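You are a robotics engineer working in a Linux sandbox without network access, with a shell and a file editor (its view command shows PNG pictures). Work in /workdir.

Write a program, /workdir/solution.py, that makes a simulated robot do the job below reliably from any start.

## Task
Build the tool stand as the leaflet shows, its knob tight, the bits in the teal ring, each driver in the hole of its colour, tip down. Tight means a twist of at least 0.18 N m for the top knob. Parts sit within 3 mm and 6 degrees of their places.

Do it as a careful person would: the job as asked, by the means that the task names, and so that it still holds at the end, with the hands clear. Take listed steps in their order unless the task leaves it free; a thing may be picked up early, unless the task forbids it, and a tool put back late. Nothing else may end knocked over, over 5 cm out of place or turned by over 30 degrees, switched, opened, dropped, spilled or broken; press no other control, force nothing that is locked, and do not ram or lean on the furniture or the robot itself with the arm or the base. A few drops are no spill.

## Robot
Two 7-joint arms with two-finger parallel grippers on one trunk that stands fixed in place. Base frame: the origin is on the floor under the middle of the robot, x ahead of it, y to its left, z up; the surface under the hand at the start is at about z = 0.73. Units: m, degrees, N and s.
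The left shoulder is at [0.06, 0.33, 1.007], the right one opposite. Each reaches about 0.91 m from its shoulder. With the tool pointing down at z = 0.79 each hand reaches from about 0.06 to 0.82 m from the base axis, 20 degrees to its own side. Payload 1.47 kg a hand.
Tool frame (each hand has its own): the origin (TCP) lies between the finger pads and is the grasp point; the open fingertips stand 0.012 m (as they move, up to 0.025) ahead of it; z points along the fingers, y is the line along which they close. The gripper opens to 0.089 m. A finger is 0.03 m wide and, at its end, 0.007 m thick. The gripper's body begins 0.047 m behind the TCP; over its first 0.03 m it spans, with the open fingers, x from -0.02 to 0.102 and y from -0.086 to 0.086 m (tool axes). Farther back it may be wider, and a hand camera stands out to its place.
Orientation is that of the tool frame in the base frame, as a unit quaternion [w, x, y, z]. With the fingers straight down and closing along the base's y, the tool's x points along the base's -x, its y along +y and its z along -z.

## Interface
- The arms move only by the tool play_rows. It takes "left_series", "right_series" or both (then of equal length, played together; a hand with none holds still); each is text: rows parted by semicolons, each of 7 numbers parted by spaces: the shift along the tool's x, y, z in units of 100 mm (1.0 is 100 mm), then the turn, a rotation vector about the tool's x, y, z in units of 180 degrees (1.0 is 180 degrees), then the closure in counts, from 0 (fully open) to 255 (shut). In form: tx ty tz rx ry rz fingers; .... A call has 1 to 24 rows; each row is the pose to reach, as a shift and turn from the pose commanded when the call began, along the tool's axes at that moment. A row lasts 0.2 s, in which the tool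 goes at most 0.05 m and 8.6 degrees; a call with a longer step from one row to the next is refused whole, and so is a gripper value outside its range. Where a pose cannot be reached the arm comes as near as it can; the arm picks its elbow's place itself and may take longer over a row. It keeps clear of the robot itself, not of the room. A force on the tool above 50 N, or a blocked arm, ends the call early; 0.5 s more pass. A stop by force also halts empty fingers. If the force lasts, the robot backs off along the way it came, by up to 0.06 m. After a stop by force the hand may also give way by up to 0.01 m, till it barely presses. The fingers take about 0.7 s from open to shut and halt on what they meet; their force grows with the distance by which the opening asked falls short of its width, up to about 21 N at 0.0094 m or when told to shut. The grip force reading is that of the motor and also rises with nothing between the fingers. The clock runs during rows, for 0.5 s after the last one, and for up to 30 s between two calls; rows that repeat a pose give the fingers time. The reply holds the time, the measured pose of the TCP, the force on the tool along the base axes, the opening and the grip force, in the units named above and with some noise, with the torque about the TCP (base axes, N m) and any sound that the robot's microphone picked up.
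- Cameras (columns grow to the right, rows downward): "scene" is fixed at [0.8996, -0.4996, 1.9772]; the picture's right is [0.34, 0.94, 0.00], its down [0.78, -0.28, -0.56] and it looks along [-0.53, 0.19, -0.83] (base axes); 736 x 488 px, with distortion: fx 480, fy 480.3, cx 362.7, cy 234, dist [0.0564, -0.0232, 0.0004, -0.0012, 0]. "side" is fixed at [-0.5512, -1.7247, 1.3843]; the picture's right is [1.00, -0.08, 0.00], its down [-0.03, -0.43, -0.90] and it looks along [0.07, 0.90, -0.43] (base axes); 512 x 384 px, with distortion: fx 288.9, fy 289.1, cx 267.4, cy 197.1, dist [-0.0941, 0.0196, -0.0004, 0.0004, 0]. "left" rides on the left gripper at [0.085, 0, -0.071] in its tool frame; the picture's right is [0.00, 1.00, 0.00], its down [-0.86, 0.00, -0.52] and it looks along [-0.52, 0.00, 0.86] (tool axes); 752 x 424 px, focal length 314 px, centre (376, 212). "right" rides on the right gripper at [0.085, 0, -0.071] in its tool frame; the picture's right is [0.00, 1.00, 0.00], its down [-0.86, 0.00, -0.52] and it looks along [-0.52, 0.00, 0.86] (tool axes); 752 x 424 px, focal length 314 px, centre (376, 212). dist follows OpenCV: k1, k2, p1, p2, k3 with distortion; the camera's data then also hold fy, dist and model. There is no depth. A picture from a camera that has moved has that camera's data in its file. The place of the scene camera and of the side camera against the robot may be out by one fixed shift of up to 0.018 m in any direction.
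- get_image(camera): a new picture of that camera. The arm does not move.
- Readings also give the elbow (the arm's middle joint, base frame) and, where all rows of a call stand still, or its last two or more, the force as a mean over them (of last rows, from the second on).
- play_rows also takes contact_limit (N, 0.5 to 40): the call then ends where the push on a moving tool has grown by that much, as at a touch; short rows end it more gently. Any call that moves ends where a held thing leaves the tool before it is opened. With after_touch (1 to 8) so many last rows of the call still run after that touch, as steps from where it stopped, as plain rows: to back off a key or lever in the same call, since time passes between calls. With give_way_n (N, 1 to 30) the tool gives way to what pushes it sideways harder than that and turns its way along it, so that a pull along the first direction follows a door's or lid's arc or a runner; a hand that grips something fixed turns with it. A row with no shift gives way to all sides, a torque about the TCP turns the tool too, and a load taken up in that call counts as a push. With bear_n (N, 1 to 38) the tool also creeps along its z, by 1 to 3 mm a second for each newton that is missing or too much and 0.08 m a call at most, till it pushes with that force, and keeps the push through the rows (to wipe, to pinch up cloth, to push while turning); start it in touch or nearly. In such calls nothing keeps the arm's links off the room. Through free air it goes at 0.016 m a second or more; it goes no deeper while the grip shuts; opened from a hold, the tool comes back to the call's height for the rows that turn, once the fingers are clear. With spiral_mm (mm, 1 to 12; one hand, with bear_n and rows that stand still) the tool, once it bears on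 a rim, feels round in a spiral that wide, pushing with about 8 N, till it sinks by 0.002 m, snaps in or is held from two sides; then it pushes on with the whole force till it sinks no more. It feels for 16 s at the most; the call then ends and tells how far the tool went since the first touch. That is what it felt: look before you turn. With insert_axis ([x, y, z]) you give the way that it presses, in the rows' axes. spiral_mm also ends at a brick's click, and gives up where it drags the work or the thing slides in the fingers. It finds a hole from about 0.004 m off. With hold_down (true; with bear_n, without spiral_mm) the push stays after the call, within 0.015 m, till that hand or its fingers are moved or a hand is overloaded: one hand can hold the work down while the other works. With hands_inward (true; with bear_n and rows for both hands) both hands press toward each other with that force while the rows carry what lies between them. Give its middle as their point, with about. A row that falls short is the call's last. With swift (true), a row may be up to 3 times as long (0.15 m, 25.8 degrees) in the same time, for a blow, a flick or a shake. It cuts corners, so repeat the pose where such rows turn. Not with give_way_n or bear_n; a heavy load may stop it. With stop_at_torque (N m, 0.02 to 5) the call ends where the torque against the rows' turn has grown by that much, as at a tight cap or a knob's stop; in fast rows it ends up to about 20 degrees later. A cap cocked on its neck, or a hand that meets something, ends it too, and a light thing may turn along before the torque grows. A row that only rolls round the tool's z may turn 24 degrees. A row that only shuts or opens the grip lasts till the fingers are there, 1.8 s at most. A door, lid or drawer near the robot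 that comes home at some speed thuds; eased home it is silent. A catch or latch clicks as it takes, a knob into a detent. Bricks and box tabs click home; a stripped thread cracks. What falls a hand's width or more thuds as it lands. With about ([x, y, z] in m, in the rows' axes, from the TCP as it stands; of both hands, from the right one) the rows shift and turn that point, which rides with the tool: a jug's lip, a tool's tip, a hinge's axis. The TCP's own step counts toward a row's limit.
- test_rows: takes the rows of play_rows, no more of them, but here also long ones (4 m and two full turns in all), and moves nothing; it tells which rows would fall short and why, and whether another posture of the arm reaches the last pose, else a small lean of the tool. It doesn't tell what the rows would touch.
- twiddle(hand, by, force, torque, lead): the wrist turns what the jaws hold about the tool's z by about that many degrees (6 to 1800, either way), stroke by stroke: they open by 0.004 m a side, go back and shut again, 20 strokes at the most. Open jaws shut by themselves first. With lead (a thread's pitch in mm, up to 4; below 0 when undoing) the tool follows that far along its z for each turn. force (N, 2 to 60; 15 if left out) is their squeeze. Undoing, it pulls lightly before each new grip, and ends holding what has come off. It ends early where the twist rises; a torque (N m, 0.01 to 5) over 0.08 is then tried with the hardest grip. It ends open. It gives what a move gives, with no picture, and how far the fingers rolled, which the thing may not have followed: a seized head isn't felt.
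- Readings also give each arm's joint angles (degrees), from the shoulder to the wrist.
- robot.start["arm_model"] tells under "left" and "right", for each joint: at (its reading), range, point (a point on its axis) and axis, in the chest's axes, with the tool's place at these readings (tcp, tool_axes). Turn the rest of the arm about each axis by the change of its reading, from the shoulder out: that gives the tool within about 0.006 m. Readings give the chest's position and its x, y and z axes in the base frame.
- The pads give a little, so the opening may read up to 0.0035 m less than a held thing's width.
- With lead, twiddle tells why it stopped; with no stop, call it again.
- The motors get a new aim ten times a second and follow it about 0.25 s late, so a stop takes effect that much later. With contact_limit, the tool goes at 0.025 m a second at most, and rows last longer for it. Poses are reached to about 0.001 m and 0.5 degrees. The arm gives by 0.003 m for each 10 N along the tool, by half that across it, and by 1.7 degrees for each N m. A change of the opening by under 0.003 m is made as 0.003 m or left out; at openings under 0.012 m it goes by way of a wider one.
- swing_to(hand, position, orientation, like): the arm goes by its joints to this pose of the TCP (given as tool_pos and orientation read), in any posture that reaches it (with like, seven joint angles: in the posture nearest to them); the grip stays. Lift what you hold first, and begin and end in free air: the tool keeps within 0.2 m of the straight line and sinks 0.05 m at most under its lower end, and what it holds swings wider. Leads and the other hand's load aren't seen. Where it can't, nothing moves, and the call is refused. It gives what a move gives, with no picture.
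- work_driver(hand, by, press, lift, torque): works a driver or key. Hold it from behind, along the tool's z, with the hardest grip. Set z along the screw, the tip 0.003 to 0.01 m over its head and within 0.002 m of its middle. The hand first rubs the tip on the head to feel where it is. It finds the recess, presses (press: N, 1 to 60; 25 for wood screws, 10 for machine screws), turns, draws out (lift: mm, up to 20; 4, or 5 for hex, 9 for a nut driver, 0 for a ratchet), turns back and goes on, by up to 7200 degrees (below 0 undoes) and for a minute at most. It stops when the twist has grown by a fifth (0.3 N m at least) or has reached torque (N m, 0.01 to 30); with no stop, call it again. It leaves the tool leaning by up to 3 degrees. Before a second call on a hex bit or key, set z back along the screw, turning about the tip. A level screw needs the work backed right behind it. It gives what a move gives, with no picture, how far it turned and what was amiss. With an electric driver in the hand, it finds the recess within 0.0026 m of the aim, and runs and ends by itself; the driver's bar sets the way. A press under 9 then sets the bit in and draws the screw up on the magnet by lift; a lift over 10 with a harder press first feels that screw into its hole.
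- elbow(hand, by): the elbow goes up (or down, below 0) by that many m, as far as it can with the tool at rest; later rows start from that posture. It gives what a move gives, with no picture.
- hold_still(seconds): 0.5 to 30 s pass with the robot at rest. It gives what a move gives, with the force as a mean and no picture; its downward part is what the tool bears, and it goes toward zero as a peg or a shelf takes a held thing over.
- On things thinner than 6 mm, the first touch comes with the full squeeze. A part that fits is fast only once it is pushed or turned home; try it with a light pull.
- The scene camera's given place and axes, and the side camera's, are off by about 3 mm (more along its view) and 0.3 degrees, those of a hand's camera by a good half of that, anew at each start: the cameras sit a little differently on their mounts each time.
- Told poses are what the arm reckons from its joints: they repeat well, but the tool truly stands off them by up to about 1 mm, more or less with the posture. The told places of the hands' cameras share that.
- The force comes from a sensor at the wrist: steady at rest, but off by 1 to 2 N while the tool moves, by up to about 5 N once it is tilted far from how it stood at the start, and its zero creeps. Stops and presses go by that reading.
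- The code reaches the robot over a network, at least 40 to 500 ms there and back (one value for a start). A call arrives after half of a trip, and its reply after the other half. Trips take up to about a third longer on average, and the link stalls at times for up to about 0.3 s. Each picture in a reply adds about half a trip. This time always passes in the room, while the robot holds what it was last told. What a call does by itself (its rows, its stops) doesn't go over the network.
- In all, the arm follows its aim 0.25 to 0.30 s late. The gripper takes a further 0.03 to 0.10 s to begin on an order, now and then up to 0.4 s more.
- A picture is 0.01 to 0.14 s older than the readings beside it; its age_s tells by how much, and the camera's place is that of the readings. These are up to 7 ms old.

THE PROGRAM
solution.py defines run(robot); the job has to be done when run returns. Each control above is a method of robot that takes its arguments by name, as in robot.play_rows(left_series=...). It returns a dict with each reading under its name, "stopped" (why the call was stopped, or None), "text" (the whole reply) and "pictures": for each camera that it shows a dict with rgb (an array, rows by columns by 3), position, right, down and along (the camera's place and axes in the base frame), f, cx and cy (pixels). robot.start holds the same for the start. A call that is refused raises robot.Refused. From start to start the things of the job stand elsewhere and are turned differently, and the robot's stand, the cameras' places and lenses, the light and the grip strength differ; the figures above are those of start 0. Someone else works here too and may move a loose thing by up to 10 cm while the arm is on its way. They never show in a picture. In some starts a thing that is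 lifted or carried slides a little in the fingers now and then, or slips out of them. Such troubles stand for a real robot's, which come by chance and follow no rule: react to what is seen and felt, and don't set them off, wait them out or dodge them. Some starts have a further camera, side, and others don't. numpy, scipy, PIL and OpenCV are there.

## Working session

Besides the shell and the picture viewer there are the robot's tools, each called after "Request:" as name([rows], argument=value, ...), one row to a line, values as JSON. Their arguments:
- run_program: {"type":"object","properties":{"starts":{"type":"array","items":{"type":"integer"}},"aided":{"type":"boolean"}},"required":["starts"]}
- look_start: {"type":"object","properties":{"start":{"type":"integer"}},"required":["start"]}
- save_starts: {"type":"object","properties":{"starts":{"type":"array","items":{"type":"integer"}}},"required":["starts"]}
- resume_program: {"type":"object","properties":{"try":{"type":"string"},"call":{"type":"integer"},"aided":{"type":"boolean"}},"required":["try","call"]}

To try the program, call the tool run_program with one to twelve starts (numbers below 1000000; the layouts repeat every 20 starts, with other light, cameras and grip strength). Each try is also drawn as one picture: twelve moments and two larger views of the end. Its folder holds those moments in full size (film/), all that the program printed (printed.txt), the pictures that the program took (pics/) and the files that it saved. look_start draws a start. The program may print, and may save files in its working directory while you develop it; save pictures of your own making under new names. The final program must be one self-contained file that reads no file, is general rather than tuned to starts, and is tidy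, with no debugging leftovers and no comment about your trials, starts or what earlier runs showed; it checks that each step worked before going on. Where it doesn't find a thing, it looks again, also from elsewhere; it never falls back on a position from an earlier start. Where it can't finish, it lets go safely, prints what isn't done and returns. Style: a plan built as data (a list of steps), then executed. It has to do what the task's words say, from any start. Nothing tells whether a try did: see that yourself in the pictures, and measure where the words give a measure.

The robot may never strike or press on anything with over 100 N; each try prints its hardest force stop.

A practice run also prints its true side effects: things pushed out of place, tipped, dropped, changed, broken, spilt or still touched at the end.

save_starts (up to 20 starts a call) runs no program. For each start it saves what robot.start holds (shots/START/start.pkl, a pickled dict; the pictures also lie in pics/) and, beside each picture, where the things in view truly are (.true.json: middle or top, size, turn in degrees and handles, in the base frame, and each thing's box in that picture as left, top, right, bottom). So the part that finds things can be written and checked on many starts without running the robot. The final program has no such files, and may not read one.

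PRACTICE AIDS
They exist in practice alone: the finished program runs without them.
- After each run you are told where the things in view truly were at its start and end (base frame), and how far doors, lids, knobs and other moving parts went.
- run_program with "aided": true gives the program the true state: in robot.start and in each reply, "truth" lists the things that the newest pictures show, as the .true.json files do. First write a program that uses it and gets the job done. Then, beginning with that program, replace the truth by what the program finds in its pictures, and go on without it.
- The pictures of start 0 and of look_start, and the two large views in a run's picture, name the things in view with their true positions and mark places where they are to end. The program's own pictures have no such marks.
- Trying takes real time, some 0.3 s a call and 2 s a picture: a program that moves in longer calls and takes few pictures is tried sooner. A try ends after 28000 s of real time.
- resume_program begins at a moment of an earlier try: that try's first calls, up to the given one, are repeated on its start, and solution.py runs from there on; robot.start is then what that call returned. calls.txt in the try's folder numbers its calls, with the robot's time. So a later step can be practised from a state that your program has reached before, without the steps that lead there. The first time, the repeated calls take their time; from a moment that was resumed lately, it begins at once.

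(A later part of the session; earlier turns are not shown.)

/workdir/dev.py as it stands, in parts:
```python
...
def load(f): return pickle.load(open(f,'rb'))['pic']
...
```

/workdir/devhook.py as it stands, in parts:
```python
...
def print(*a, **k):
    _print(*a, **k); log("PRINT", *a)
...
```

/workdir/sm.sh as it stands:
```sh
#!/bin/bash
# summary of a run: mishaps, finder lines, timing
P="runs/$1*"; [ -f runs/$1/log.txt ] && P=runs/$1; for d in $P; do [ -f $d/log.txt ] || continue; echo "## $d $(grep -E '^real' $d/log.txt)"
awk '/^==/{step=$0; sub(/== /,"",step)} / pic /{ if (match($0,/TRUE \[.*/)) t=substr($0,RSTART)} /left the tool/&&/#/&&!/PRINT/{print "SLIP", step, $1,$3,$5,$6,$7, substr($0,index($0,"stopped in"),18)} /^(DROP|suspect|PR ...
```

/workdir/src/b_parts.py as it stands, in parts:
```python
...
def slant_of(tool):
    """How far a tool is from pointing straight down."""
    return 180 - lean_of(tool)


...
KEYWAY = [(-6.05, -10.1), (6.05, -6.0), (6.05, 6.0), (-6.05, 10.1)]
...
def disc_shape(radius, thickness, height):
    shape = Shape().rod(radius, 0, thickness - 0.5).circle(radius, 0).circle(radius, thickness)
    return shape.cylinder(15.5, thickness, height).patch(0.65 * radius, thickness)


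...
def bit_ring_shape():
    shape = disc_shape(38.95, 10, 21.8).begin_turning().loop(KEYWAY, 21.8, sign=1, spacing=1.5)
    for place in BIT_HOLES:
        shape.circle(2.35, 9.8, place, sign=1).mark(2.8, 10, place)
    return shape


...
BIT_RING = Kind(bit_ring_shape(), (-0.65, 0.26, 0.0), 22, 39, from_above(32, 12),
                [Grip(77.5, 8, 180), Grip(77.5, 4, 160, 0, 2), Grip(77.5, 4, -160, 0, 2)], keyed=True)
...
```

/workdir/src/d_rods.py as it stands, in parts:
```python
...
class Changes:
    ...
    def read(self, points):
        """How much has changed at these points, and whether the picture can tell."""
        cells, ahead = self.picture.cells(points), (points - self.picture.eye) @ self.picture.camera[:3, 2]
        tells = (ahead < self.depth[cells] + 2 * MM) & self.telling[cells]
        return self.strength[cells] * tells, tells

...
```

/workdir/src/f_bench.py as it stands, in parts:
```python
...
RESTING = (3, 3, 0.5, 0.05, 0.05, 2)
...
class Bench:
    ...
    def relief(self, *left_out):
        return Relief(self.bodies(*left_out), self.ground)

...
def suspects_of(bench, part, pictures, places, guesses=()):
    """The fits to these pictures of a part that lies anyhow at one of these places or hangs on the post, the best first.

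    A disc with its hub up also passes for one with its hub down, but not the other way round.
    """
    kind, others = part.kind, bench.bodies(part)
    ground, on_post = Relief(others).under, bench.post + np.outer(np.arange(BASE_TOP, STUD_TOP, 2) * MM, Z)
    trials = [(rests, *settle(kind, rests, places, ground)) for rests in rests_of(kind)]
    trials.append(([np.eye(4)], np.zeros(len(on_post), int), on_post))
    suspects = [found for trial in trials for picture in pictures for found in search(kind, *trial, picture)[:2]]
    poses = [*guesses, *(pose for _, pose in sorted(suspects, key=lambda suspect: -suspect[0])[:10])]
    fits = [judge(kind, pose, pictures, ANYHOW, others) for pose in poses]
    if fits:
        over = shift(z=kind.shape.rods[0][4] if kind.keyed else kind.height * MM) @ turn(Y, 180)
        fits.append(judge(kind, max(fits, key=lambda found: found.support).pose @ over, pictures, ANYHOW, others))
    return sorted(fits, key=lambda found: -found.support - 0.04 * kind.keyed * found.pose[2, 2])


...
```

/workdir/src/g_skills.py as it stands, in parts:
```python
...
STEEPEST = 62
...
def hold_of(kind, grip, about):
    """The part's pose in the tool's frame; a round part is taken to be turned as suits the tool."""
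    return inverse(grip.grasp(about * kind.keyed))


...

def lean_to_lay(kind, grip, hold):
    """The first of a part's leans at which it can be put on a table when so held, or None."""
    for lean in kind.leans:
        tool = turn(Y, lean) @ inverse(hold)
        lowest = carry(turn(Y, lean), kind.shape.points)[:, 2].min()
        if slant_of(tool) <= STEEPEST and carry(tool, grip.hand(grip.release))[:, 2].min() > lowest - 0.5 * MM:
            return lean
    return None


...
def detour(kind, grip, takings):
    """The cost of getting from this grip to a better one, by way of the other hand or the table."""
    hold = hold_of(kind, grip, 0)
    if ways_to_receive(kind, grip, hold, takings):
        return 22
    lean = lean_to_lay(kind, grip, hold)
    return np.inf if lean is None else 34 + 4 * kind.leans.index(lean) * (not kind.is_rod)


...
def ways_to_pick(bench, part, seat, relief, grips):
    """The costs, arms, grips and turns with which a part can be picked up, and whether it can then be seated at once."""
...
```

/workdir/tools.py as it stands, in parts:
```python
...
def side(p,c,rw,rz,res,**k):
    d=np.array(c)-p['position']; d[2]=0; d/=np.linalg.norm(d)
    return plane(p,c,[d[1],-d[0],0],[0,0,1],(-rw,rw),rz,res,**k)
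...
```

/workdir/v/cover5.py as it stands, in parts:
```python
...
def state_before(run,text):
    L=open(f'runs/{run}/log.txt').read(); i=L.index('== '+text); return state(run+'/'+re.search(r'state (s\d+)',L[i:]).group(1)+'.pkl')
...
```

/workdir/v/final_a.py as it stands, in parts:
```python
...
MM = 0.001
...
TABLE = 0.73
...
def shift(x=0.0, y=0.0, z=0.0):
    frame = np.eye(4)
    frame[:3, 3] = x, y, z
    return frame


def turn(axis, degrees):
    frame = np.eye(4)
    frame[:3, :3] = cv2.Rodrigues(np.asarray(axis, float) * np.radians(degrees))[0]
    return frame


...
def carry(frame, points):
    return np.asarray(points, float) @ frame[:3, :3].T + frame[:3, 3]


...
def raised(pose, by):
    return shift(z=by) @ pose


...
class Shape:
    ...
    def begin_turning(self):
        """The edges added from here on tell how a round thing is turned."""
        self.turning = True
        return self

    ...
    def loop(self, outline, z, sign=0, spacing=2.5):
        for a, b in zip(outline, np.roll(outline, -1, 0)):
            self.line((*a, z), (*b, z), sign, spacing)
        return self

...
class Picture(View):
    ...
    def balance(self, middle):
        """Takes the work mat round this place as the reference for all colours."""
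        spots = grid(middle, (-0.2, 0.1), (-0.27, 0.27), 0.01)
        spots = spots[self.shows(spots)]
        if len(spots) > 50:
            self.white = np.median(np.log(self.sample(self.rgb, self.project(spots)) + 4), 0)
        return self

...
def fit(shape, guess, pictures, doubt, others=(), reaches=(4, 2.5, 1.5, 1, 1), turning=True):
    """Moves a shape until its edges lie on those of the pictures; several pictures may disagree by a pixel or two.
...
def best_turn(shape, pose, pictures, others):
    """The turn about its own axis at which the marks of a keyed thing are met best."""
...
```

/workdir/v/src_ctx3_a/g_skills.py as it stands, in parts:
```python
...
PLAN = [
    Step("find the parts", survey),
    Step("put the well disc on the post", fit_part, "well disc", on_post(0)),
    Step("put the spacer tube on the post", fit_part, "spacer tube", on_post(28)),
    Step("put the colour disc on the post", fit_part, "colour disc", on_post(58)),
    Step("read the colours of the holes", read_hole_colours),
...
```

Request:
run_program(starts=[78,79,80,81,82,83], aided=true)

```text
start 78: the program ran to its end; ended at 281 s after 158 calls; force stops 0; side effects: none; picture: runs/035_start78/film.png
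truly, at the start (base frame, m): well disc middle [0.313, 0.204, 0.744], turned -25.0 degrees; spacer tube middle [0.341, -0.004, 0.745], turned 6.0 degrees; colour disc middle [0.49, 0.199, 0.741], turned 9.0 degrees; bit ring middle [0.249, -0.246, 0.741], turned -169.0 degrees; precision driver middle [0.514, -0.177, 0.795], turned -90.0 degrees; precision driver middle [0.476, -0.213, 0.795], turned -90.0 degrees; precision driver middle [0.514, -0.249, 0.795], turned -90.0 degrees; precision driver middle [0.476, -0.141, 0.795], turned -90.0 degrees; precision driver middle [0.476, -0.249, 0.795], turned -90.0 degrees; precision driver middle [0.514, -0.213, 0.795], turned -90.0 degrees; precision driver middle [0.476, -0.177, 0.795], turned -90.0 degrees; precision driver middle [0.514, -0.141, 0.795], turned -90.0 degrees; spare bit middle [0.398, -0.133, 0.748], turned -90.0 degrees; spare bit middle [0.398, -0.158, 0.748], turned -90.0 degrees; spare bit middle [0.398, -0.183, 0.748], turned -90.0 degrees; spare bit middle [0.398, -0.208, 0.748], turned -90.0 degrees
truly, at the end (base frame, m): well disc middle [0.44, 0.01, 0.762], turned -89.0 degrees; spacer tube middle [0.44, 0.01, 0.791], turned 86.0 degrees; colour disc middle [0.44, 0.01, 0.817], turned -90.0 degrees; bit ring middle [0.335, -0.107, 0.741], turned 21.0 degrees; precision driver middle [0.514, -0.177, 0.795], turned -90.0 degrees; precision driver middle [0.476, -0.213, 0.795], turned -90.0 degrees; precision driver middle [0.514, -0.249, 0.795], turned -90.0 degrees; precision driver middle [0.476, -0.141, 0.795], turned -90.0 degrees; precision driver middle [0.476, -0.249, 0.795], turned -90.0 degrees; precision driver middle [0.514, -0.213, 0.795], turned -90.0 degrees; precision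 driver middle [0.476, -0.177, 0.795], turned -90.0 degrees; precision driver middle [0.514, -0.141, 0.795], turned -90.0 degrees; spare bit middle [0.398, -0.133, 0.748], turned -90.0 degrees; spare bit middle [0.398, -0.158, 0.748], turned -90.0 degrees; spare bit middle [0.398, -0.183, 0.748], turned -90.0 degrees; spare bit middle [0.398, -0.233, 0.748], turned -90.0 degrees
put the teal ring on the post: the teal ring is turned another way than it seemed
put the teal ring on the post: dropped on purpose
put the teal ring on the post: the teal ring is turned another way than it seemed
put the teal ring on the post: the teal ring is turned another way than it seemed
put the teal ring on the post: the teal ring is turned another way than it seemed
put the teal ring on the post: the teal ring is turned another way than it seemed
not done: put the teal ring on the post
not done: screw the knob tight

start 79: the program ran to its end; ended at 566 s after 209 calls; force stops 0; side effects: none; picture: runs/035_start79/film.png
truly, at the start (base frame, m): well disc middle [0.336, 0.137, 0.744], turned -25.0 degrees; spacer tube middle [0.365, -0.285, 0.745], turned -83.0 degrees; colour disc middle [0.514, 0.134, 0.741], turned -83.0 degrees; bit ring middle [0.339, -0.104, 0.741], turned -121.0 degrees; precision driver middle [0.564, -0.277, 0.795], turned -90.0 degrees; precision driver middle [0.526, -0.313, 0.795], turned -90.0 degrees; precision driver middle [0.564, -0.349, 0.795], turned -90.0 degrees; precision driver middle [0.526, -0.241, 0.795], turned -90.0 degrees; precision driver middle [0.526, -0.349, 0.795], turned -90.0 degrees; precision driver middle [0.564, -0.313, 0.795], turned -90.0 degrees; precision driver middle [0.526, -0.277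, 0.795], turned -90.0 degrees; precision driver middle [0.564, -0.241, 0.795], turned -90.0 degrees; spare bit middle [0.448, -0.232, 0.748], turned -90.0 degrees; spare bit middle [0.448, -0.257, 0.748], turned -90.0 degrees; spare bit middle [0.448, -0.282, 0.748], turned -90.0 degrees; spare bit middle [0.448, -0.307, 0.748], turned -90.0 degrees
truly, at the end (base frame, m): well disc middle [0.49, -0.09, 0.762], turned -90.0 degrees; spacer tube middle [0.49, -0.091, 0.791], turned -146.0 degrees; colour disc middle [0.49, -0.09, 0.817], turned -91.0 degrees; bit ring middle [0.49, -0.09, 0.839], turned -90.0 degrees; precision driver middle [0.564, -0.277, 0.795], turned -90.0 degrees; precision driver middle [0.526, -0.313, 0.795], turned -90.0 degrees; precision driver middle [0.564, -0.349, 0.795], turned -90.0 degrees; precision driver middle [0.526, -0.241, 0.795], turned -90.0 degrees; precision driver middle [0.526, -0.349, 0.795], turned -90.0 degrees; precision driver middle [0.564, -0.313, 0.795], turned -90.0 degrees; precision driver middle [0.526, -0.277, 0.795], turned -90.0 degrees; precision driver middle [0.564, -0.241, 0.795], turned -90.0 degrees; spare bit middle [0.448, -0.232, 0.748], turned -90.0 degrees; spare bit middle [0.448, -0.257, 0.748], turned -90.0 degrees; spare bit middle [0.448, -0.282, 0.748], turned -90.0 degrees; spare bit middle [0.448, -0.307, 0.748], turned -90.0 degrees
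put the well disc on the post: dropped on purpose
put the spacer tube on the post: the spacer tube is not where it was
put the spacer tube on the post: dropped on purpose

start 80: the program ran to its end; ended at 683 s after 264 calls; force stops 0; side effects: none; picture: runs/035_start80/film.png
truly, at the start (base frame, m): well disc middle [0.466, 0.246, 0.744], turned -86.0 degrees; spacer tube middle [0.497, -0.026, 0.745], turned 8.0 degrees; colour disc middle [0.635, 0.202, 0.741], turned -88.0 degrees; bit ring middle [0.423, -0.256, 0.741], turned -2.0 degrees; precision driver middle [0.664, -0.177, 0.795], turned -90.0 degrees; precision driver middle [0.626, -0.213, 0.795], turned -90.0 degrees; precision driver middle [0.664, -0.249, 0.795], turned -90.0 degrees; precision driver middle [0.626, -0.141, 0.795], turned -90.0 degrees; precision driver middle [0.626, -0.249, 0.795], turned -90.0 degrees; precision driver middle [0.664, -0.213, 0.795], turned -90.0 degrees; precision driver middle [0.626, -0.177, 0.795], turned -90.0 degrees; precision driver middle [0.664, -0.141, 0.795], turned -90.0 degrees; spare bit middle [0.548, -0.132, 0.748], turned -90.0 degrees; spare bit middle [0.548, -0.157, 0.748], turned -90.0 degrees; spare bit middle [0.548, -0.182, 0.748], turned -90.0 degrees; spare bit middle [0.548, -0.207, 0.748], turned -90.0 degrees
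truly, at the end (base frame, m): well disc middle [0.59, 0.011, 0.762], turned -90.0 degrees; spacer tube middle [0.59, 0.011, 0.791], turned -157.0 degrees; colour disc middle [0.59, 0.011, 0.817], turned -89.0 degrees; bit ring middle [0.59, 0.011, 0.839], turned -90.0 degrees; precision driver middle [0.664, -0.177, 0.795], turned -90.0 degrees; precision driver middle [0.626, -0.213, 0.795], turned -90.0 degrees; precision driver middle [0.664, -0.249, 0.795], turned -90.0 degrees; precision driver middle [0.626, -0.141, 0.795], turned -90.0 degrees; precision driver middle [0.626, -0.249, 0.795], turned -90.0 degrees; precision driver middle [0.664, -0.213, 0.795], turned -90.0 degrees; precision driver middle [0.626, -0.177, 0.795], turned -90.0 degrees; precision driver middle [0.664, -0.141, 0.795], turned -90.0 degrees; spare bit middle [0.548, -0.132, 0.748], turned -90.0 degrees; spare bit middle [0.548, -0.157, 0.748], turned -90.0 degrees; spare bit middle [0.548, -0.182, 0.748], turned -90.0 degrees; spare bit middle [0.548, -0.207, 0.748], turned -90.0 degrees
put the well disc on the post: dropped on purpose
put the spacer tube on the post: dropped on purpose
put the colour disc on the post: the fingers missed the colour disc
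put the colour disc on the post: dropped on purpose
put the teal ring on the post: dropped on purpose

start 81: the program ran to its end; ended at 1555 s after 402 calls; force stops 0; side effects: none; picture: runs/035_start81/film.png
truly, at the start (base frame, m): well disc middle [0.349, 0.34, 0.744], turned -117.0 degrees; spacer tube middle [0.358, 0.012, 0.745], turned 55.0 degrees; colour disc middle [0.536, 0.297, 0.741], turned -100.0 degrees; bit ring middle [0.341, -0.132, 0.741], turned 103.0 degrees; precision driver middle [0.564, -0.077, 0.795], turned -90.0 degrees; precision driver middle [0.526, -0.113, 0.795], turned -90.0 degrees; precision driver middle [0.564, -0.149, 0.795], turned -90.0 degrees; precision driver middle [0.526, -0.041, 0.795], turned -90.0 degrees; precision driver middle [0.526, -0.149, 0.795], turned -90.0 degrees; precision driver middle [0.564, -0.113, 0.795], turned -90.0 degrees; precision driver middle [0.526, -0.077, 0.795], turned -90.0 degrees; precision driver middle [0.564, -0.041, 0.795], turned -90.0 degrees; spare bit middle [0.448, -0.033, 0.748], turned -90.0 degrees; spare bit middle [0.448, -0.058, 0.748], turned -90.0 degrees; spare bit middle [0.448, -0.083, 0.748], turned -90.0 degrees; spare bit middle [0.448, -0.108, 0.748], turned -90.0 degrees
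truly, at the end (base frame, m): well disc middle [0.49, 0.11, 0.762], turned -88.0 degrees; spacer tube middle [0.491, 0.11, 0.791], turned 136.0 degrees; colour disc middle [0.49, 0.11, 0.817], turned -89.0 degrees; bit ring middle [0.49, 0.11, 0.839], turned -89.0 degrees; precision driver middle [0.564, -0.077, 0.795], turned -90.0 degrees; precision driver middle [0.526, -0.113, 0.795], turned -90.0 degrees; precision driver middle [0.564, -0.149, 0.795], turned -90.0 degrees; precision driver middle [0.526, -0.041, 0.795], turned -90.0 degrees; precision driver middle [0.526, -0.149, 0.795], turned -90.0 degrees; precision driver middle [0.564, -0.113, 0.795], turned -90.0 degrees; precision driver middle [0.526, -0.077, 0.795], turned -90.0 degrees; precision driver middle [0.564, -0.041, 0.795], turned -90.0 degrees; spare bit middle [0.448, -0.033, 0.748], turned -90.0 degrees; top knob middle [0.49, 0.11, 0.861], turned 47.0 degrees; vibration motor middle [0.34, -0.36, 0.743], turned -90.0 degrees; large camera middle [0.34, -0.305, 0.744], turned -90.0 degrees
put the well disc on the post: dropped on purpose
put the colour disc on the post: dropped on purpose
put the colour disc on the post: there is no room to grip the colour disc
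screw the knob tight: dropped on purpose

start 82: the program ran to its end; ended at 350 s after 158 calls; force stops 0; side effects: none; picture: runs/035_start82/film.png
truly, at the start (base frame, m): well disc middle [0.384, 0.147, 0.744], turned 127.0 degrees; spacer tube middle [0.444, -0.12, 0.745], turned -10.0 degrees; colour disc middle [0.59, 0.169, 0.741], turned -78.0 degrees; bit ring middle [0.403, -0.257, 0.741], turned -132.0 degrees; precision driver middle [0.614, -0.227, 0.795], turned -90.0 degrees; precision driver middle [0.576, -0.263, 0.795], turned -90.0 degrees; precision driver middle [0.614, -0.299, 0.795], turned -90.0 degrees; precision driver middle [0.576, -0.191, 0.795], turned -90.0 degrees; precision driver middle [0.576, -0.299, 0.795], turned -90.0 degrees; precision driver middle [0.614, -0.263, 0.795], turned -90.0 degrees; precision driver middle [0.576, -0.227, 0.795], turned -90.0 degrees; precision driver middle [0.614, -0.191, 0.795], turned -90.0 degrees; spare bit middle [0.498, -0.183, 0.748], turned -90.0 degrees; spare bit middle [0.498, -0.208, 0.748], turned -90.0 degrees; spare bit middle [0.498, -0.233, 0.748], turned -90.0 degrees; spare bit middle [0.498, -0.258, 0.748], turned -90.0 degrees
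truly, at the end (base frame, m): well disc middle [0.54, -0.04, 0.762], turned -90.0 degrees; spacer tube middle [0.541, -0.039, 0.791], turned -79.0 degrees; colour disc middle [0.54, -0.04, 0.817], turned -90.0 degrees; bit ring middle [0.445, -0.179, 0.741], turned 32.0 degrees; precision driver middle [0.614, -0.227, 0.795], turned -90.0 degrees; precision driver middle [0.576, -0.263, 0.795], turned -90.0 degrees; precision driver middle [0.614, -0.299, 0.795], turned -90.0 degrees; precision driver middle [0.576, -0.191, 0.795], turned -90.0 degrees; precision driver middle [0.576, -0.299, 0.795], turned -90.0 degrees; precision driver middle [0.614, -0.263, 0.795], turned -90.0 degrees; precision driver middle [0.576, -0.227, 0.795], turned -90.0 degrees; precision driver middle [0.614, -0.191, 0.795], turned -90.0 degrees; spare bit middle [0.498, -0.183, 0.748], turned -90.0 degrees; spare bit middle [0.498, -0.208, 0.748], turned -90.0 degrees; spare bit middle [0.498, -0.233, 0.748], turned -90.0 degrees; spare bit middle [0.498, -0.258, 0.748], turned -90.0 degrees
put the teal ring on the post: dropped on purpose
put the teal ring on the post: the teal ring is turned another way than it seemed
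put the teal ring on the post: the teal ring is turned another way than it seemed
put the teal ring on the post: the teal ring is turned another way than it seemed
put the teal ring on the post: the teal ring is turned another way than it seemed
put the teal ring on the post: the teal ring is turned another way than it seemed
not done: put the teal ring on the post
not done: screw the knob tight

start 83: the program ran to its end; ended at 808 s after 265 calls; force stops 0; side effects: none; picture: runs/035_start83/film.png
truly, at the start (base frame, m): well disc middle [0.39, 0.244, 0.744], turned -102.0 degrees; spacer tube middle [0.451, -0.092, 0.745], turned -169.0 degrees; colour disc middle [0.568, 0.242, 0.741], turned -75.0 degrees; bit ring middle [0.364, -0.117, 0.741], turned 76.0 degrees; precision driver middle [0.614, -0.177, 0.795], turned -90.0 degrees; precision driver middle [0.576, -0.213, 0.795], turned -90.0 degrees; precision driver middle [0.614, -0.249, 0.795], turned -90.0 degrees; precision driver middle [0.576, -0.141, 0.795], turned -90.0 degrees; precision driver middle [0.576, -0.249, 0.795], turned -90.0 degrees; precision driver middle [0.614, -0.213, 0.795], turned -90.0 degrees; precision driver middle [0.576, -0.177, 0.795], turned -90.0 degrees; precision driver middle [0.614, -0.141, 0.795], turned -90.0 degrees; spare bit middle [0.498, -0.157, 0.748], turned -90.0 degrees; spare bit middle [0.498, -0.182, 0.748], turned -90.0 degrees; spare bit middle [0.498, -0.207, 0.748], turned -90.0 degrees; spare bit middle [0.498, -0.232, 0.748], turned -90.0 degrees
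truly, at the end (base frame, m): well disc middle [0.54, 0.01, 0.762], turned -89.0 degrees; spacer tube middle [0.54, 0.01, 0.791], turned 94.0 degrees; colour disc middle [0.54, 0.01, 0.817], turned -90.0 degrees; bit ring middle [0.54, 0.01, 0.839], turned -90.0 degrees; precision driver middle [0.614, -0.177, 0.795], turned -90.0 degrees; precision driver middle [0.576, -0.213, 0.795], turned -90.0 degrees; precision driver middle [0.614, -0.249, 0.795], turned -90.0 degrees; precision driver middle [0.576, -0.141, 0.795], turned -90.0 degrees; precision driver middle [0.576, -0.249, 0.795], turned -90.0 degrees; precision driver middle [0.614, -0.213, 0.795], turned -90.0 degrees; precision driver middle [0.576, -0.177, 0.795], turned -90.0 degrees; precision driver middle [0.614, -0.141, 0.795], turned -90.0 degrees; spare bit middle [0.498, -0.132, 0.748], turned -90.0 degrees; spare bit middle [0.498, -0.157, 0.748], turned -90.0 degrees; spare bit middle [0.498, -0.182, 0.748], turned -90.0 degrees; spare bit middle [0.498, -0.207, 0.748], turned -90.0 degrees
put the well disc on the post: dropped on purpose
put the spacer tube on the post: dropped on purpose
put the colour disc on the post: dropped on purpose
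put the teal ring on the post: dropped on purpose
screw the knob tight: dropped on purpose
```

```bash
cd /workdir; W=150 ./sm.sh 035 | grep -v "dropped on purpose\|^INSPECT"
```

```text
## runs/035_start78 real 295 cpu 40
!! the teal ring is turned another way than it seemed
DROP teal ring [-27.19 -36.53 139.48]
suspect 0.91 [ 335.6 -108.57 738.89] [ 0.01 0.02 -1. ]
found 0.92 (array([ 335.59, -107.23, 739.55]), array([ 0.01, 0. , -1. ])) TRUE [0.335, -0.107, 0.741] tilt 180
!! the teal ring is turned another way than it seemed
!! the teal ring is turned another way than it seemed
!! the teal ring is turned another way than it seemed
!! the teal ring is turned another way than it seemed
!! put the teal ring on the post
!! screw the knob tight
## runs/035_start79 real 568 cpu 97
DROP well disc [-153.43 228.19 40.94]
suspect 0.9 [334.49 136.3 742.39] [-0. 0.01 1. ]
found 0.85 (array([335.13, 138.21, 743.35]), array([-0., 0., 1.])) TRUE [0.336, 0.138, 0.744] tilt 0
!! the spacer tube is not where it was
suspect 0.88 [ 386.09 -223.71 744.72] [-0. -0.01 1. ]
found 0.73 (array([ 386.4 , -224.08, 744.86]), array([-0.01, 0.01, -1. ])) TRUE [0.387, -0.224, 0.745] tilt 0
DROP spacer tube [-104.02 -133.92 40.71]
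suspect 0.9 [ 383.58 -225.05 744.49] [ 0. -0. 1.]
found 0.74 (array([ 383.59, -225.53, 744.7 ]), array([-0. , 0.02, -1. ])) TRUE [0.384, -0.225, 0.745] tilt 0
## runs/035_start80 real 695 cpu 154
DROP well disc [-29. 54.76 139.51]
suspect 0.93 [554.09 85.61 756.34] [-0.11 0.16 0.98]
found 0.78 (array([554.08, 85.29, 755.62]), array([-0.1 , 0.17, 0.98])) TRUE [0.554, 0.085, 0.756] tilt 12
DROP spacer tube [-71.59 -27.76 52.81]
suspect 0.92 [497.05 -44.87 745.18] [-0.57 -0.82 0. ]
found 0.84 (array([497.35, -45.25, 744.18]), array([ 0.57, 0.82, -0. ])) TRUE [0.497, -0.046, 0.745] tilt 90
!! the fingers missed the colour disc
suspect 0.88 [713.61 246.63 740.46] [-0. -0. 1.]
found 0.81 (array([713.47, 246.16, 740.25]), array([ 0., -0., 1.])) TRUE [0.713, 0.246, 0.741] tilt 0
DROP colour disc [ 40.97 78.06 128.28]
suspect 0.88 [631.32 86.25 761.59] [0.16 0.29 0.94]
found 0.87 (array([631.5 , 85.8 , 761.89]), array([0.17, 0.29, 0.94])) TRUE [0.631, 0.086, 0.762] tilt 20
DROP teal ring [-167.17 -266.98 40.45]
suspect 0.96 [ 423.69 -255.55 738.91] [-0.01 0.01 1. ]
found 0.8 (array([ 422.46, -255.72, 741.24]), array([-0., 0., 1.])) TRUE [0.422, -0.255, 0.741] tilt 0
## runs/035_start81 real 1598 cpu 613
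DROP well disc [-52.29 84.45 107.87]
suspect 0.9 [419.59 234.81 743.61] [-0.01 -0. 1. ]
found 0.85 (array([418.59, 235.76, 743.58]), array([-0., 0., 1.])) TRUE [0.418, 0.236, 0.744] tilt 0
spiral [-4. 2.6 1.3] [-0.06 0.17 0.05]
DROP colour disc [ 30.83 130.91 61.13]
suspect 0.89 [526.91 255.99 740.36] [-0. 0. 1.]
found 0.86 (array([526.03, 256.5 , 724.28]), array([-0., 0., -1.])) TRUE [0.525, 0.257, 0.741] tilt 0
!! there is no room to grip the colour disc
suspect 0.9 [526.55 256.11 740.73] [-0. 0. 1.]
found 0.78 (array([526.05, 257.07, 741.05]), array([-0., 0., 1.])) TRUE [0.525, 0.257, 0.741] tilt 0
DROP knob [-101.09 14.38 73.39]
suspect 0.84 [413.67 84. 733.94] [-0.04 -0.04 -1. ]
found 0.76 (array([410.83, 86.69, 740.04]), array([ 0.02, 0.01, -1. ])) 
suspect 0.9 [329.19 6.37 739.14] [ 0.96 0.28 -0.05]
found 0.62 (array([326.53, 6.35, 744.38]), array([ 0.96, 0.3 , -0.01])) 
suspect 0.84 [328.05 9.36 737.64] [ 0.97 0.26 -0.05]
found 0.6 (array([324.7 , 10.15, 744.58]), array([0.94, 0.35, 0.01])) 
suspect 0.84 [327.4 -10.65 740.68] [ 1. 0.01 -0.02]
found 0.59 (array([324.94, -11.25, 743.89]), array([ 1. , -0.05, -0.02])) 
suspect 0.61 [322.74 -14.27 747.79] [ 0.23 -0. -0.97]
suspect 0.83 [328.44 -12.29 739.74] [ 1. -0.03 -0.04]
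suspect 0.74 [ 583.84 -148.42 796.78] [-0.43 -0.9 0. ]
found 0.31 (array([ 586.37, -111.07, 796.62]), array([ 0.92, -0.39, -0.02])) 
suspect 0.64 [325.55 -11.59 741.47] [ 1. 0.01 -0.02]
suspect 0.61 [324.55 -14.77 742.17] [ 0.2 -0.98 -0.05]
suspect 0.74 [327.3 -11.39 744.57] [1. 0.03 0.01]
suspect 0.59 [328.01 -11.68 737.83] [-0.17 -0.03 0.98]
suspect 0.8 [325.97 -10.87 739.05] [ 1. -0.02 0. ]
suspect 0.59 [327.28 -9.65 736.67] [-0.14 0.04 -0.99]
suspect 0.51 [709.29 -20.24 745.8 ] [-0.79 -0.62 0.01]
found 0.47 (array([713.02, -45.24, 746.46]), array([-0.92, 0.38, 0.12])) 
suspect 0.48 [702.26 -22.42 744.99] [ 0.15 -0.99 -0.08]
suspect 0.61 [ 630.81 -245.9 742.7 ] [-0.15 -0.96 -0.24]
found 0.24 (array([ 641.59, -284.23, 741.56]), array([ 0.05, 0.02, -1. ])) 
suspect 0.4 [ 631.76 -246.4 742.25] [0.11 0.88 0.46]
suspect 0.48 [707.6 161.9 740.65] [ 0.01 -0.03 -1. ]
found 0.32 (array([707.09, 160.46, 739.6 ]), array([ 0.02, 0. , -1. ])) 
suspect 0.45 [708.25 153.94 746.63] [ 0.51 -0.86 -0.1 ]
suspect 0.83 [326.36 -10.09 746.06] [ 1. -0. -0.04]
suspect 0.63 [327.37 -12.69 739.57] [-0.11 -0.08 0.99]
suspect 0.81 [325.97 -11.89 742.99] [ 1. 0. -0.02]
suspect 0.6 [327.96 -11.48 741.32] [-0.09 0.07 0.99]
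suspect 0.74 [325.45 -10.88 746.88] [ 0.99 -0.03 -0.15]
suspect 0.52 [ 639.37 -247.55 741.83] [ 0.96 -0.22 -0.18]
suspect 0.85 [327.47 -52.1 741.58] [-0.05 -0.02 1. ]
found 0.68 (array([326.74, -51.69, 741.8 ]), array([-0. , -0.01, 1. ])) TRUE [0.325, -0.011, 0.744] tilt 91
## runs/035_start82 real 323 cpu 43
DROP teal ring [-38.17 -59.69 119.51]
suspect 0.9 [ 447.3 -179.56 736.95] [-0.01 -0.01 -1. ]
found 0.87 (array([ 446.16, -178.37, 739.74]), array([ 0.01, -0. , -1. ])) TRUE [0.445, -0.179, 0.741] tilt 180
!! the teal ring is turned another way than it seemed
!! the teal ring is turned another way than it seemed
!! the teal ring is turned another way than it seemed
!! the teal ring is turned another way than it seemed
!! the teal ring is turned another way than it seemed
!! put the teal ring on the post
!! screw the knob tight
## runs/035_start83 real 785 cpu 173
DROP well disc [-136.72 210.97 40.66]
suspect 0.91 [392.87 238.14 743.7 ] [-0. -0.01 1. ]
found 0.8 (array([392.61, 238.16, 743.81]), array([0., 0., 1.])) TRUE [0.393, 0.238, 0.744] tilt 0
DROP spacer tube [ -88.42 -101.92 40.72]
suspect 0.93 [452.28 -90.61 744.84] [-0.01 -0.01 1. ]
found 0.74 (array([451.71, -90.96, 745.05]), array([-0.01, -0.01, 1. ])) TRUE [0.452, -0.091, 0.745] tilt 0
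DROP colour disc [ 11.07 94.74 119.36]
suspect 0.84 [551.84 116.13 757.35] [0.03 0.27 0.96]
found 0.84 (array([551.77, 114.57, 757.87]), array([0.03, 0.27, 0.96])) TRUE [0.552, 0.115, 0.758] tilt 15
DROP teal ring [-101.23 -72.23 73.74]
suspect 0.96 [438.05 -70.6 738.68] [-0.02 0. 1. ]
found 0.88 (array([437.4 , -70.22, 740.85]), array([-0., -0., 1.])) TRUE [0.437, -0.071, 0.741] tilt 0
DROP knob [-140.87 10.5 40.28]
suspect 0.88 [390.52 23.11 746.49] [-0.19 -0.1 0.98]
found 0.69 (array([392.62, 23.66, 741.29]), array([ 0.01, -0. , 1. ])) 
```

```bash
cd /workdir && grep -n "def best_turn" -A16 src/c_vision.py; W=190 ./lg.sh 035_start81 "DROP knob" "" | grep -v "fit \[\|suspect\|o0.088\|swin" | awk '/ pic /{ if ($0 !~ /TRUE/) next; t=$0; sub(/.*TRUE/,"",t); if (t==last) next; last=t} {print}' | sed 's/J\[[^]]*\]//' | cut -c1-170 | head -70
```

```text
262:def best_turn(shape, pose, pictures, others):
263-    """The turn about its own axis at which the marks of a keyed thing are met best."""
264-    turns, marks = [turn(Z, degrees) for degrees in np.arange(0, 360, 2.5)], shape.edges[shape.edges[:, 7] > 0]
265-    edges = np.concatenate([np.c_[carry(way, marks[:, :3]), carry(way, marks[:, 3:6]), marks[:, 6:]] for way in turns])
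266-    met, seen = np.zeros((2, len(edges)))
267-    for picture in pictures:
268-        shown = np.flatnonzero(picture.shows(carry(pose, edges[:, :3]), others))
269-        for some in np.array_split(shown, 1 + len(shown) // 8000) if len(shown) else []:
270-            miss, weight = picture.nearest_steps(*picture.trace(edges[some], pose), edges[some, 6], 1.5)
271-            met[some] += weight * np.exp(-0.5 * (miss / 1.5) ** 2)
272-        seen[shown] += 1
273-    met, seen = np.reshape([met, seen], (2, len(turns), -1)).sum(2)
274-    return pose @ turns[np.argmax(met / (seen + 1))]
275-
276-
277-def name_colours(colours):
278-    """Gives each of eight colours its own name from the palette."""
DROP knob [-101.09   14.38   73.39]
PRINT screw the knob tight: dropped on purpose
back out [0. 0. 4.]
   #181 t447 play5 l [0.4099, 0.1215, 0.9021] o0.0 F[0.2, 0.1, -0.2]  
found 0.76 (array([410.83,  86.69, 740.04]), array([ 0.02,  0.01, -1.  ]))
option 44.4 False right 160 Grip(width=30, height=3, tilt=-130, offset=0, depth=4, cost=1, roll=0, lean=0, spare=0) [ 0. -0. 24.]
   #198 t525 play21 r [0.3959, 0.081, 0.8092] o0.0476 F[-0.1, 0.0, -0.4]  
   #200 t529 play13 r [0.3952, 0.0813, 0.7623] o0.0476 F[-0.2, 0.4, -0.2]  
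   #201 t531 play2 r [0.395, 0.0814, 0.7627] o0.0296 F[1.1, 0.6, 2.4]  
gripped 0.0296 [1.1 0.6 2.4]
back out [0. 0. 4.]
   #202 t532 play3 r [0.395, 0.0813, 0.7813] o0.0296 F[0.0, 0.3, -1.4]  
   #203 pic right TRUE-held(tool) [ 1.3  0.6 -1.5] tilt 180 mine 180 dyaw 119
   #204 pic right TRUE-held(tool) [ 1.8  0.2 -1.1] tilt 180 mine 179 dyaw 69
   #206 t540 play24 r [0.3152, 0.0142, 0.8058] o0.0296 F[0.0, 0.1, -1.1]  
   #207 t542 play5 r [0.3039, 0.0032, 0.7761] o0.0296 F[-0.3, 0.1, -1.0]  
   #208 t546 play13 r [0.3028, 0.0038, 0.7591] o0.0296 F[0.1, 0.2, 0.3]  row 13 : CONTACT
   #209 t547 play2 r [0.303, 0.0029, 0.7591] o0.038 F[0.0, 0.2, -0.2]  
   #210 t549 play5 r [0.3028, 0.0027, 0.804] o0.038 F[0.0, 0.8, -0.3]  
   #211 t554 play19 r [0.3013, -0.4207, 1.0386] o0.038 F[0.1, 0.2, -0.5]  
found 0.62 (array([326.53,   6.35, 744.38]), array([ 0.96,  0.3 , -0.01]))
option 40.0 False right 0 Grip(width=30, height=3, tilt=-120, offset=0, depth=4, cost=1, roll=0, lean=0, spare=0) [-0.    0.01 32.  ]
   #229 t635 play18 r [0.3085, 0.0009, 0.8188] o0.0481 F[-0.1, 0.3, -0.1]  
   #231 t640 play16 r [0.3096, 0.001, 0.7627] o0.0481 F[0.0, 0.1, -0.2]  
   #232 t642 play2 r [0.3099, 0.0001, 0.7629] o0.0275 F[0.2, 0.4, -0.1]  
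gripped 0.0275 [ 0.2  0.4 -0.1]
back out [0. 0. 4.]
   #233 t644 play3 r [0.3101, 0.0007, 0.7826] o0.0275 F[-0.1, 0.1, -1.5]  
   #237 t647 play3 r [0.3069, 0.0043, 0.781] o0.0275 F[0.2, 0.2, -1.3]  
   #238 t652 play14 r [0.3071, 0.0045, 0.7629] o0.0275 F[-0.4, 0.0, -0.4]  row 14 : CONTACT
   #239 t653 play2 r [0.3071, 0.0045, 0.7629] o0.038 F[0.2, 0.1, -0.5]  
   #240 t655 play5 r [0.3067, 0.0043, 0.8074] o0.038 F[-0.3, 0.3, 0.0]  
   #241 t660 play19 r [0.3002, -0.4216, 1.0384] o0.038 F[0.0, 0.5, -0.5]  
found 0.6 (array([324.7 ,  10.15, 744.58]), array([0.94, 0.35, 0.01]))
option 40.0 False right 0 Grip(width=26, height=18, tilt=-60, offset=-4, depth=4, cost=1, roll=0, lean=0, spare=0) [ 0. -0. 28.]
   #259 t739 play19 r [0.3367, 0.0152, 0.8193] o0.0441 F[0.2, 0.5, -0.4]  
   #261 t744 play15 r [0.3394, 0.0138, 0.7659] o0.0441 F[0.3, 0.5, -0.7]  
   #262 t745 play2 r [0.3393, 0.0139, 0.7661] o0.0267 F[0.3, 0.6, -0.7]  
gripped 0.0267 [ 0.3  0.6 -0.7]
back out [0. 0. 4.]
   #263 t747 play3 r [0.3385, 0.0133, 0.7863] o0.0267 F[0.4, 0.2, -1.6]  
   #264 pic right TRUE-held(tool) [-0.2 -0.8  1.4] tilt 91 mine 90 dyaw 2
   #265 pic right TRUE-held(tool) [ 1.5 -0.9 -1.3] tilt 91 mine 92 dyaw 2
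   #267 t751 play5 r [0.3399, -0.0101, 0.7855] o0.0267 F[0.3, 0.5, -0.7]  
   #268 t755 play13 r [0.3396, -0.011, 0.7671] o0.0267 F[0.7, 0.0, -0.2]  
   #269 t756 play2 r [0.3391, -0.011, 0.7671] o0.0339 F[0.2, 0.5, -0.4]  
   #270 t758 play5 r [0.3385, -0.0108, 0.8121] o0.0339 F[0.2, 0.5, -0.8]  
found 0.59 (array([324.94, -11.25, 743.89]), array([ 1.  , -0.05, -0.02]))
found 0.31 (array([ 586.37, -111.07,  796.62]), array([ 0.92, -0.39, -0.02]))
   #317 test right hand would fall short: row 5, 6, 7, 8, 9, 10, 11, 12, 13, 14, 15, 16, 17, 18, 19, 20, 21, 22, 23, 24 (row 5: the arm is stretched; short by 0.012 m and
found 0.47 (array([713.02, -45.24, 746.46]), array([-0.92,  0.38,  0.12]))
found 0.24 (array([ 641.59, -284.23,  741.56]), array([ 0.05,  0.02, -1.  ]))
   #344 test left hand would fall short: row 7, 8, 9, 10, 11, 12, 13, 14, 15, 16, 17, 18, 19, 20, 21, 22 (row 7: the arm is stretched; short by 0.002 m and 6.0 degrees; a
found 0.32 (array([707.09, 160.46, 739.6 ]), array([ 0.02,  0.  , -1.  ]))
   #346 pic left  TRUE [0.325, -0.011, 0.744] tilt 91
option 38.5 False right 180 Grip(width=26, height=18, tilt=60, offset=-4, depth=4, cost=1, roll=0, lean=0, spare=0) [ 0.    0.01 32.  ]
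   #354 t1271 play21 r [0.3466, -0.0128, 0.8179] o0.0435 F[0.3, -0.4, -0.3]  
   #356 t1277 play16 r [0.347, -0.0103, 0.7605] o0.0435 F[0.1, -0.1, -0.2]  
   #357 t1278 play2 r [0.3469, -0.0105, 0.7606] o0.0273 F[0.6, -0.2, -0.3]  
gripped 0.0273 [ 0.6 -0.2 -0.3]
back out [0. 0. 4.]
   #358 t1280 play3 r [0.347, -0.0102, 0.7804] o0.0273 F[0.1, -0.4, -0.7]  
   #359 pic right TRUE-held(tool) [-0.5  0.6 -0. ] tilt 91 mine 91 dyaw -179
   #360 pic right TRUE-held(tool) [ 2.2  0.4 -1.9] tilt 91 mine 90 dyaw -179
   #362 t1288 play23 r [0.3386, -0.0627, 0.783] o0.0273 F[0.3, -0.4, -0.9]  
   #363 t1291 play14 r [0.3392, -0.063, 0.7637] o0.0273 F[0.2, -0.6, 0.5]  
   #364 t1293 play2 r [0.339, -0.0631, 0.7625] o0.0339 F[0.4, -0.5, -0.3]  
   #365 t1295 play5 r [0.339, -0.0629, 0.8078] o0.0339 F[0.2, -0.2, -0.2]  
found 0.68 (array([326.74, -51.69, 741.8 ]), array([-0.  , -0.01,  1.  ]))
option 2.3 True left 0 Grip(width=26, height=(6.5), tilt=0, offset=0, depth=0, cost=0.0, roll=0, lean=0, spare=0) [ 0. -0. 20.]
```

```bash
cd /workdir && python3 - <<'E'
def edit(p,*pairs):
    s=open(p).read()
    for a,b in pairs:
        assert s.count(a)==1,(s.count(a),a)
        s=s.replace(a,b)
    open(p,'w').write(s)
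open('v/ed.py','w').write('''def edit(p,*pairs):
    p='/workdir/src/'+p; s=open(p).read()
    for a,b in pairs:
        assert s.count(a)==1,(s.count(a),a)
        s=s.replace(a,b)
    open(p,'w').write(s)
''')
edit('src/b_parts.py',("    shape = disc_shape(38.95, 10, 21.8).begin_turning().loop(KEYWAY, 21.8, sign=1, spacing=1.5)\n",
 "    shape = disc_shape(38.95, 10, 21.8).begin_turning()\n    for face in (0, 21.8):\n        shape.loop(KEYWAY, face, sign=1, spacing=1.5)\n"))
edit('src/g_skills.py',
("def lean_to_lay(kind, grip, hold):","def lean_to_lay(kind, grip, hold, steepest=STEEPEST):"),
("if slant_of(tool) <= STEEPEST and carry","if slant_of(tool) <= steepest and carry"),
("""    lean = lean_to_lay(kind, grip, hold)
    return np.inf if lean is None else 34 + 4 *""","""    lean = lean_to_lay(kind, grip, hold, STEEPEST - 6)
    return np.inf if lean is None else 34 + 10 *"""))
edit('src/f_bench.py',("    return sorted(fits, key=lambda found: -found.support - 0.04","    fits = [found for found in fits if carry(found.pose, kind.shape.points)[:, 2].min() > TABLE - 9 * MM]\n    return sorted(fits, key=lambda found: -found.support - 0.04"))
E
python3 build.py; cat > v/c10.py <<'E'
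exec(open('/workdir/v/cover5.py').read().split("if __name__=='__main__':\n  for run")[0])
b=state_before('035_start81','screw the knob')
for name,seat in (('knob',PLAN[6].seat),):
    p=b.parts[name]
    for xy in ((.33,0.0),(.38,0.2),(.36,-0.22)):
      out=[]
      for lean,yaw in [(180,0)]+[(90,y) for y in range(0,360,45)]:
        pose=shift(*xy,0.745)@turn(Z,yaw)@turn(Y,lean)@shift(z=-p.kind.height/2*MM); p.pose=raised(pose,TABLE-carry(pose,p.shape.points)[:,2].min()); p.state='loose'
        W=ways_to_pick(b,p,seat,b.relief(p),[*p.kind.grips,*p.kind.odd_grips])
        o=W[0]; out.append(f"{lean}/{yaw}:{o[0]:.0f}{o[1].side[0]} t{o[2].tilt}->{lean_to_lay(p.kind,o[2],hold_of(p.kind,o[2],0),56)}")
      print(xy,*out,sep='  ')
E
python3 v/c10.py
cat > v/c11.py <<'E'
exec(open('/workdir/v/ds.py').read())
for run in ('035_start78','035_start82'):
    for f in sorted(glob.glob(f'runs/{run}/p*.pkl'))[-9:]:
        e=pickle.load(open(f,'rb')); t=[t for t in e['truth'] if 'ring' in t['name']]
        if not t or t[0]['tilt']<170: continue
        pic=Picture(dict(e['pic'],rgb=cv2.imdecode(e['pic']['rgb'],1)),e['mount'],e['opening']).balance(e['world']['base'][0][:3,3])
        pose=shift(*t[0]['centre'])@turn(Y,180)@shift(z=-.011)
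        pose=fit(BIT_RING.shape,pose,[pic],RESTING,[],reaches=(3,1.5),turning=False).pose
        r=best_turn(BIT_RING.shape,pose,[pic],[]); r=fit(BIT_RING.shape,r,[pic],RESTING,[],reaches=(3,2,1,1))
        print(run,f[-7:-4],t[0]['yaw'],round(np.degrees(np.arctan2(r.pose[1,0],r.pose[0,0]))),round(r.support,2))
E
python3 v/c11.py
```

```text
(0.33, 0.0)  180/0:47r t-130->90  90/0:38l t52->0  90/45:46l t-60->90  90/90:37r t52->0  90/135:37r t52->0  90/180:36l t52->0  90/225:37l t52->0  90/270:37l t52->0  90/315:37r t-38->0
(0.38, 0.2)  180/0:47l t-130->90  90/0:50r t-120->90  90/45:37l t-30->0  90/90:37l t-38->0  90/135:42r t52->0  90/180:40r t52->0  90/225:37l t52->0  90/270:48l t-120->90  90/315:51r t-120->90
(0.36, -0.22)  180/0:47r t-130->90  90/0:38r t52->0  90/45:51l t-60->90  90/90:37r t52->0  90/135:38r t52->0  90/180:41l t52->0  90/225:47r t-120->90  90/270:47r t-120->90  90/315:46r t-60->90
035_start78 134 21.0 155 0.82
035_start78 136 21.0 28 0.57
035_start78 138 21.0 -172 0.67
035_start78 142 21.0 70 0.79
035_start78 144 21.0 32 0.56
035_start78 146 21.0 28 0.63
035_start78 150 21.0 175 0.73
035_start78 152 21.0 22 0.57
035_start78 154 21.0 -153 0.65
035_start82 134 32.0 -72 0.7
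035_start82 136 32.0 40 0.69
035_start82 138 32.0 51 0.72
035_start82 142 32.0 -170 0.72
035_start82 144 32.0 38 0.67
035_start82 146 32.0 48 0.74
035_start82 150 32.0 -72 0.69
035_start82 152 32.0 40 0.7
035_start82 154 32.0 -55 0.74
```

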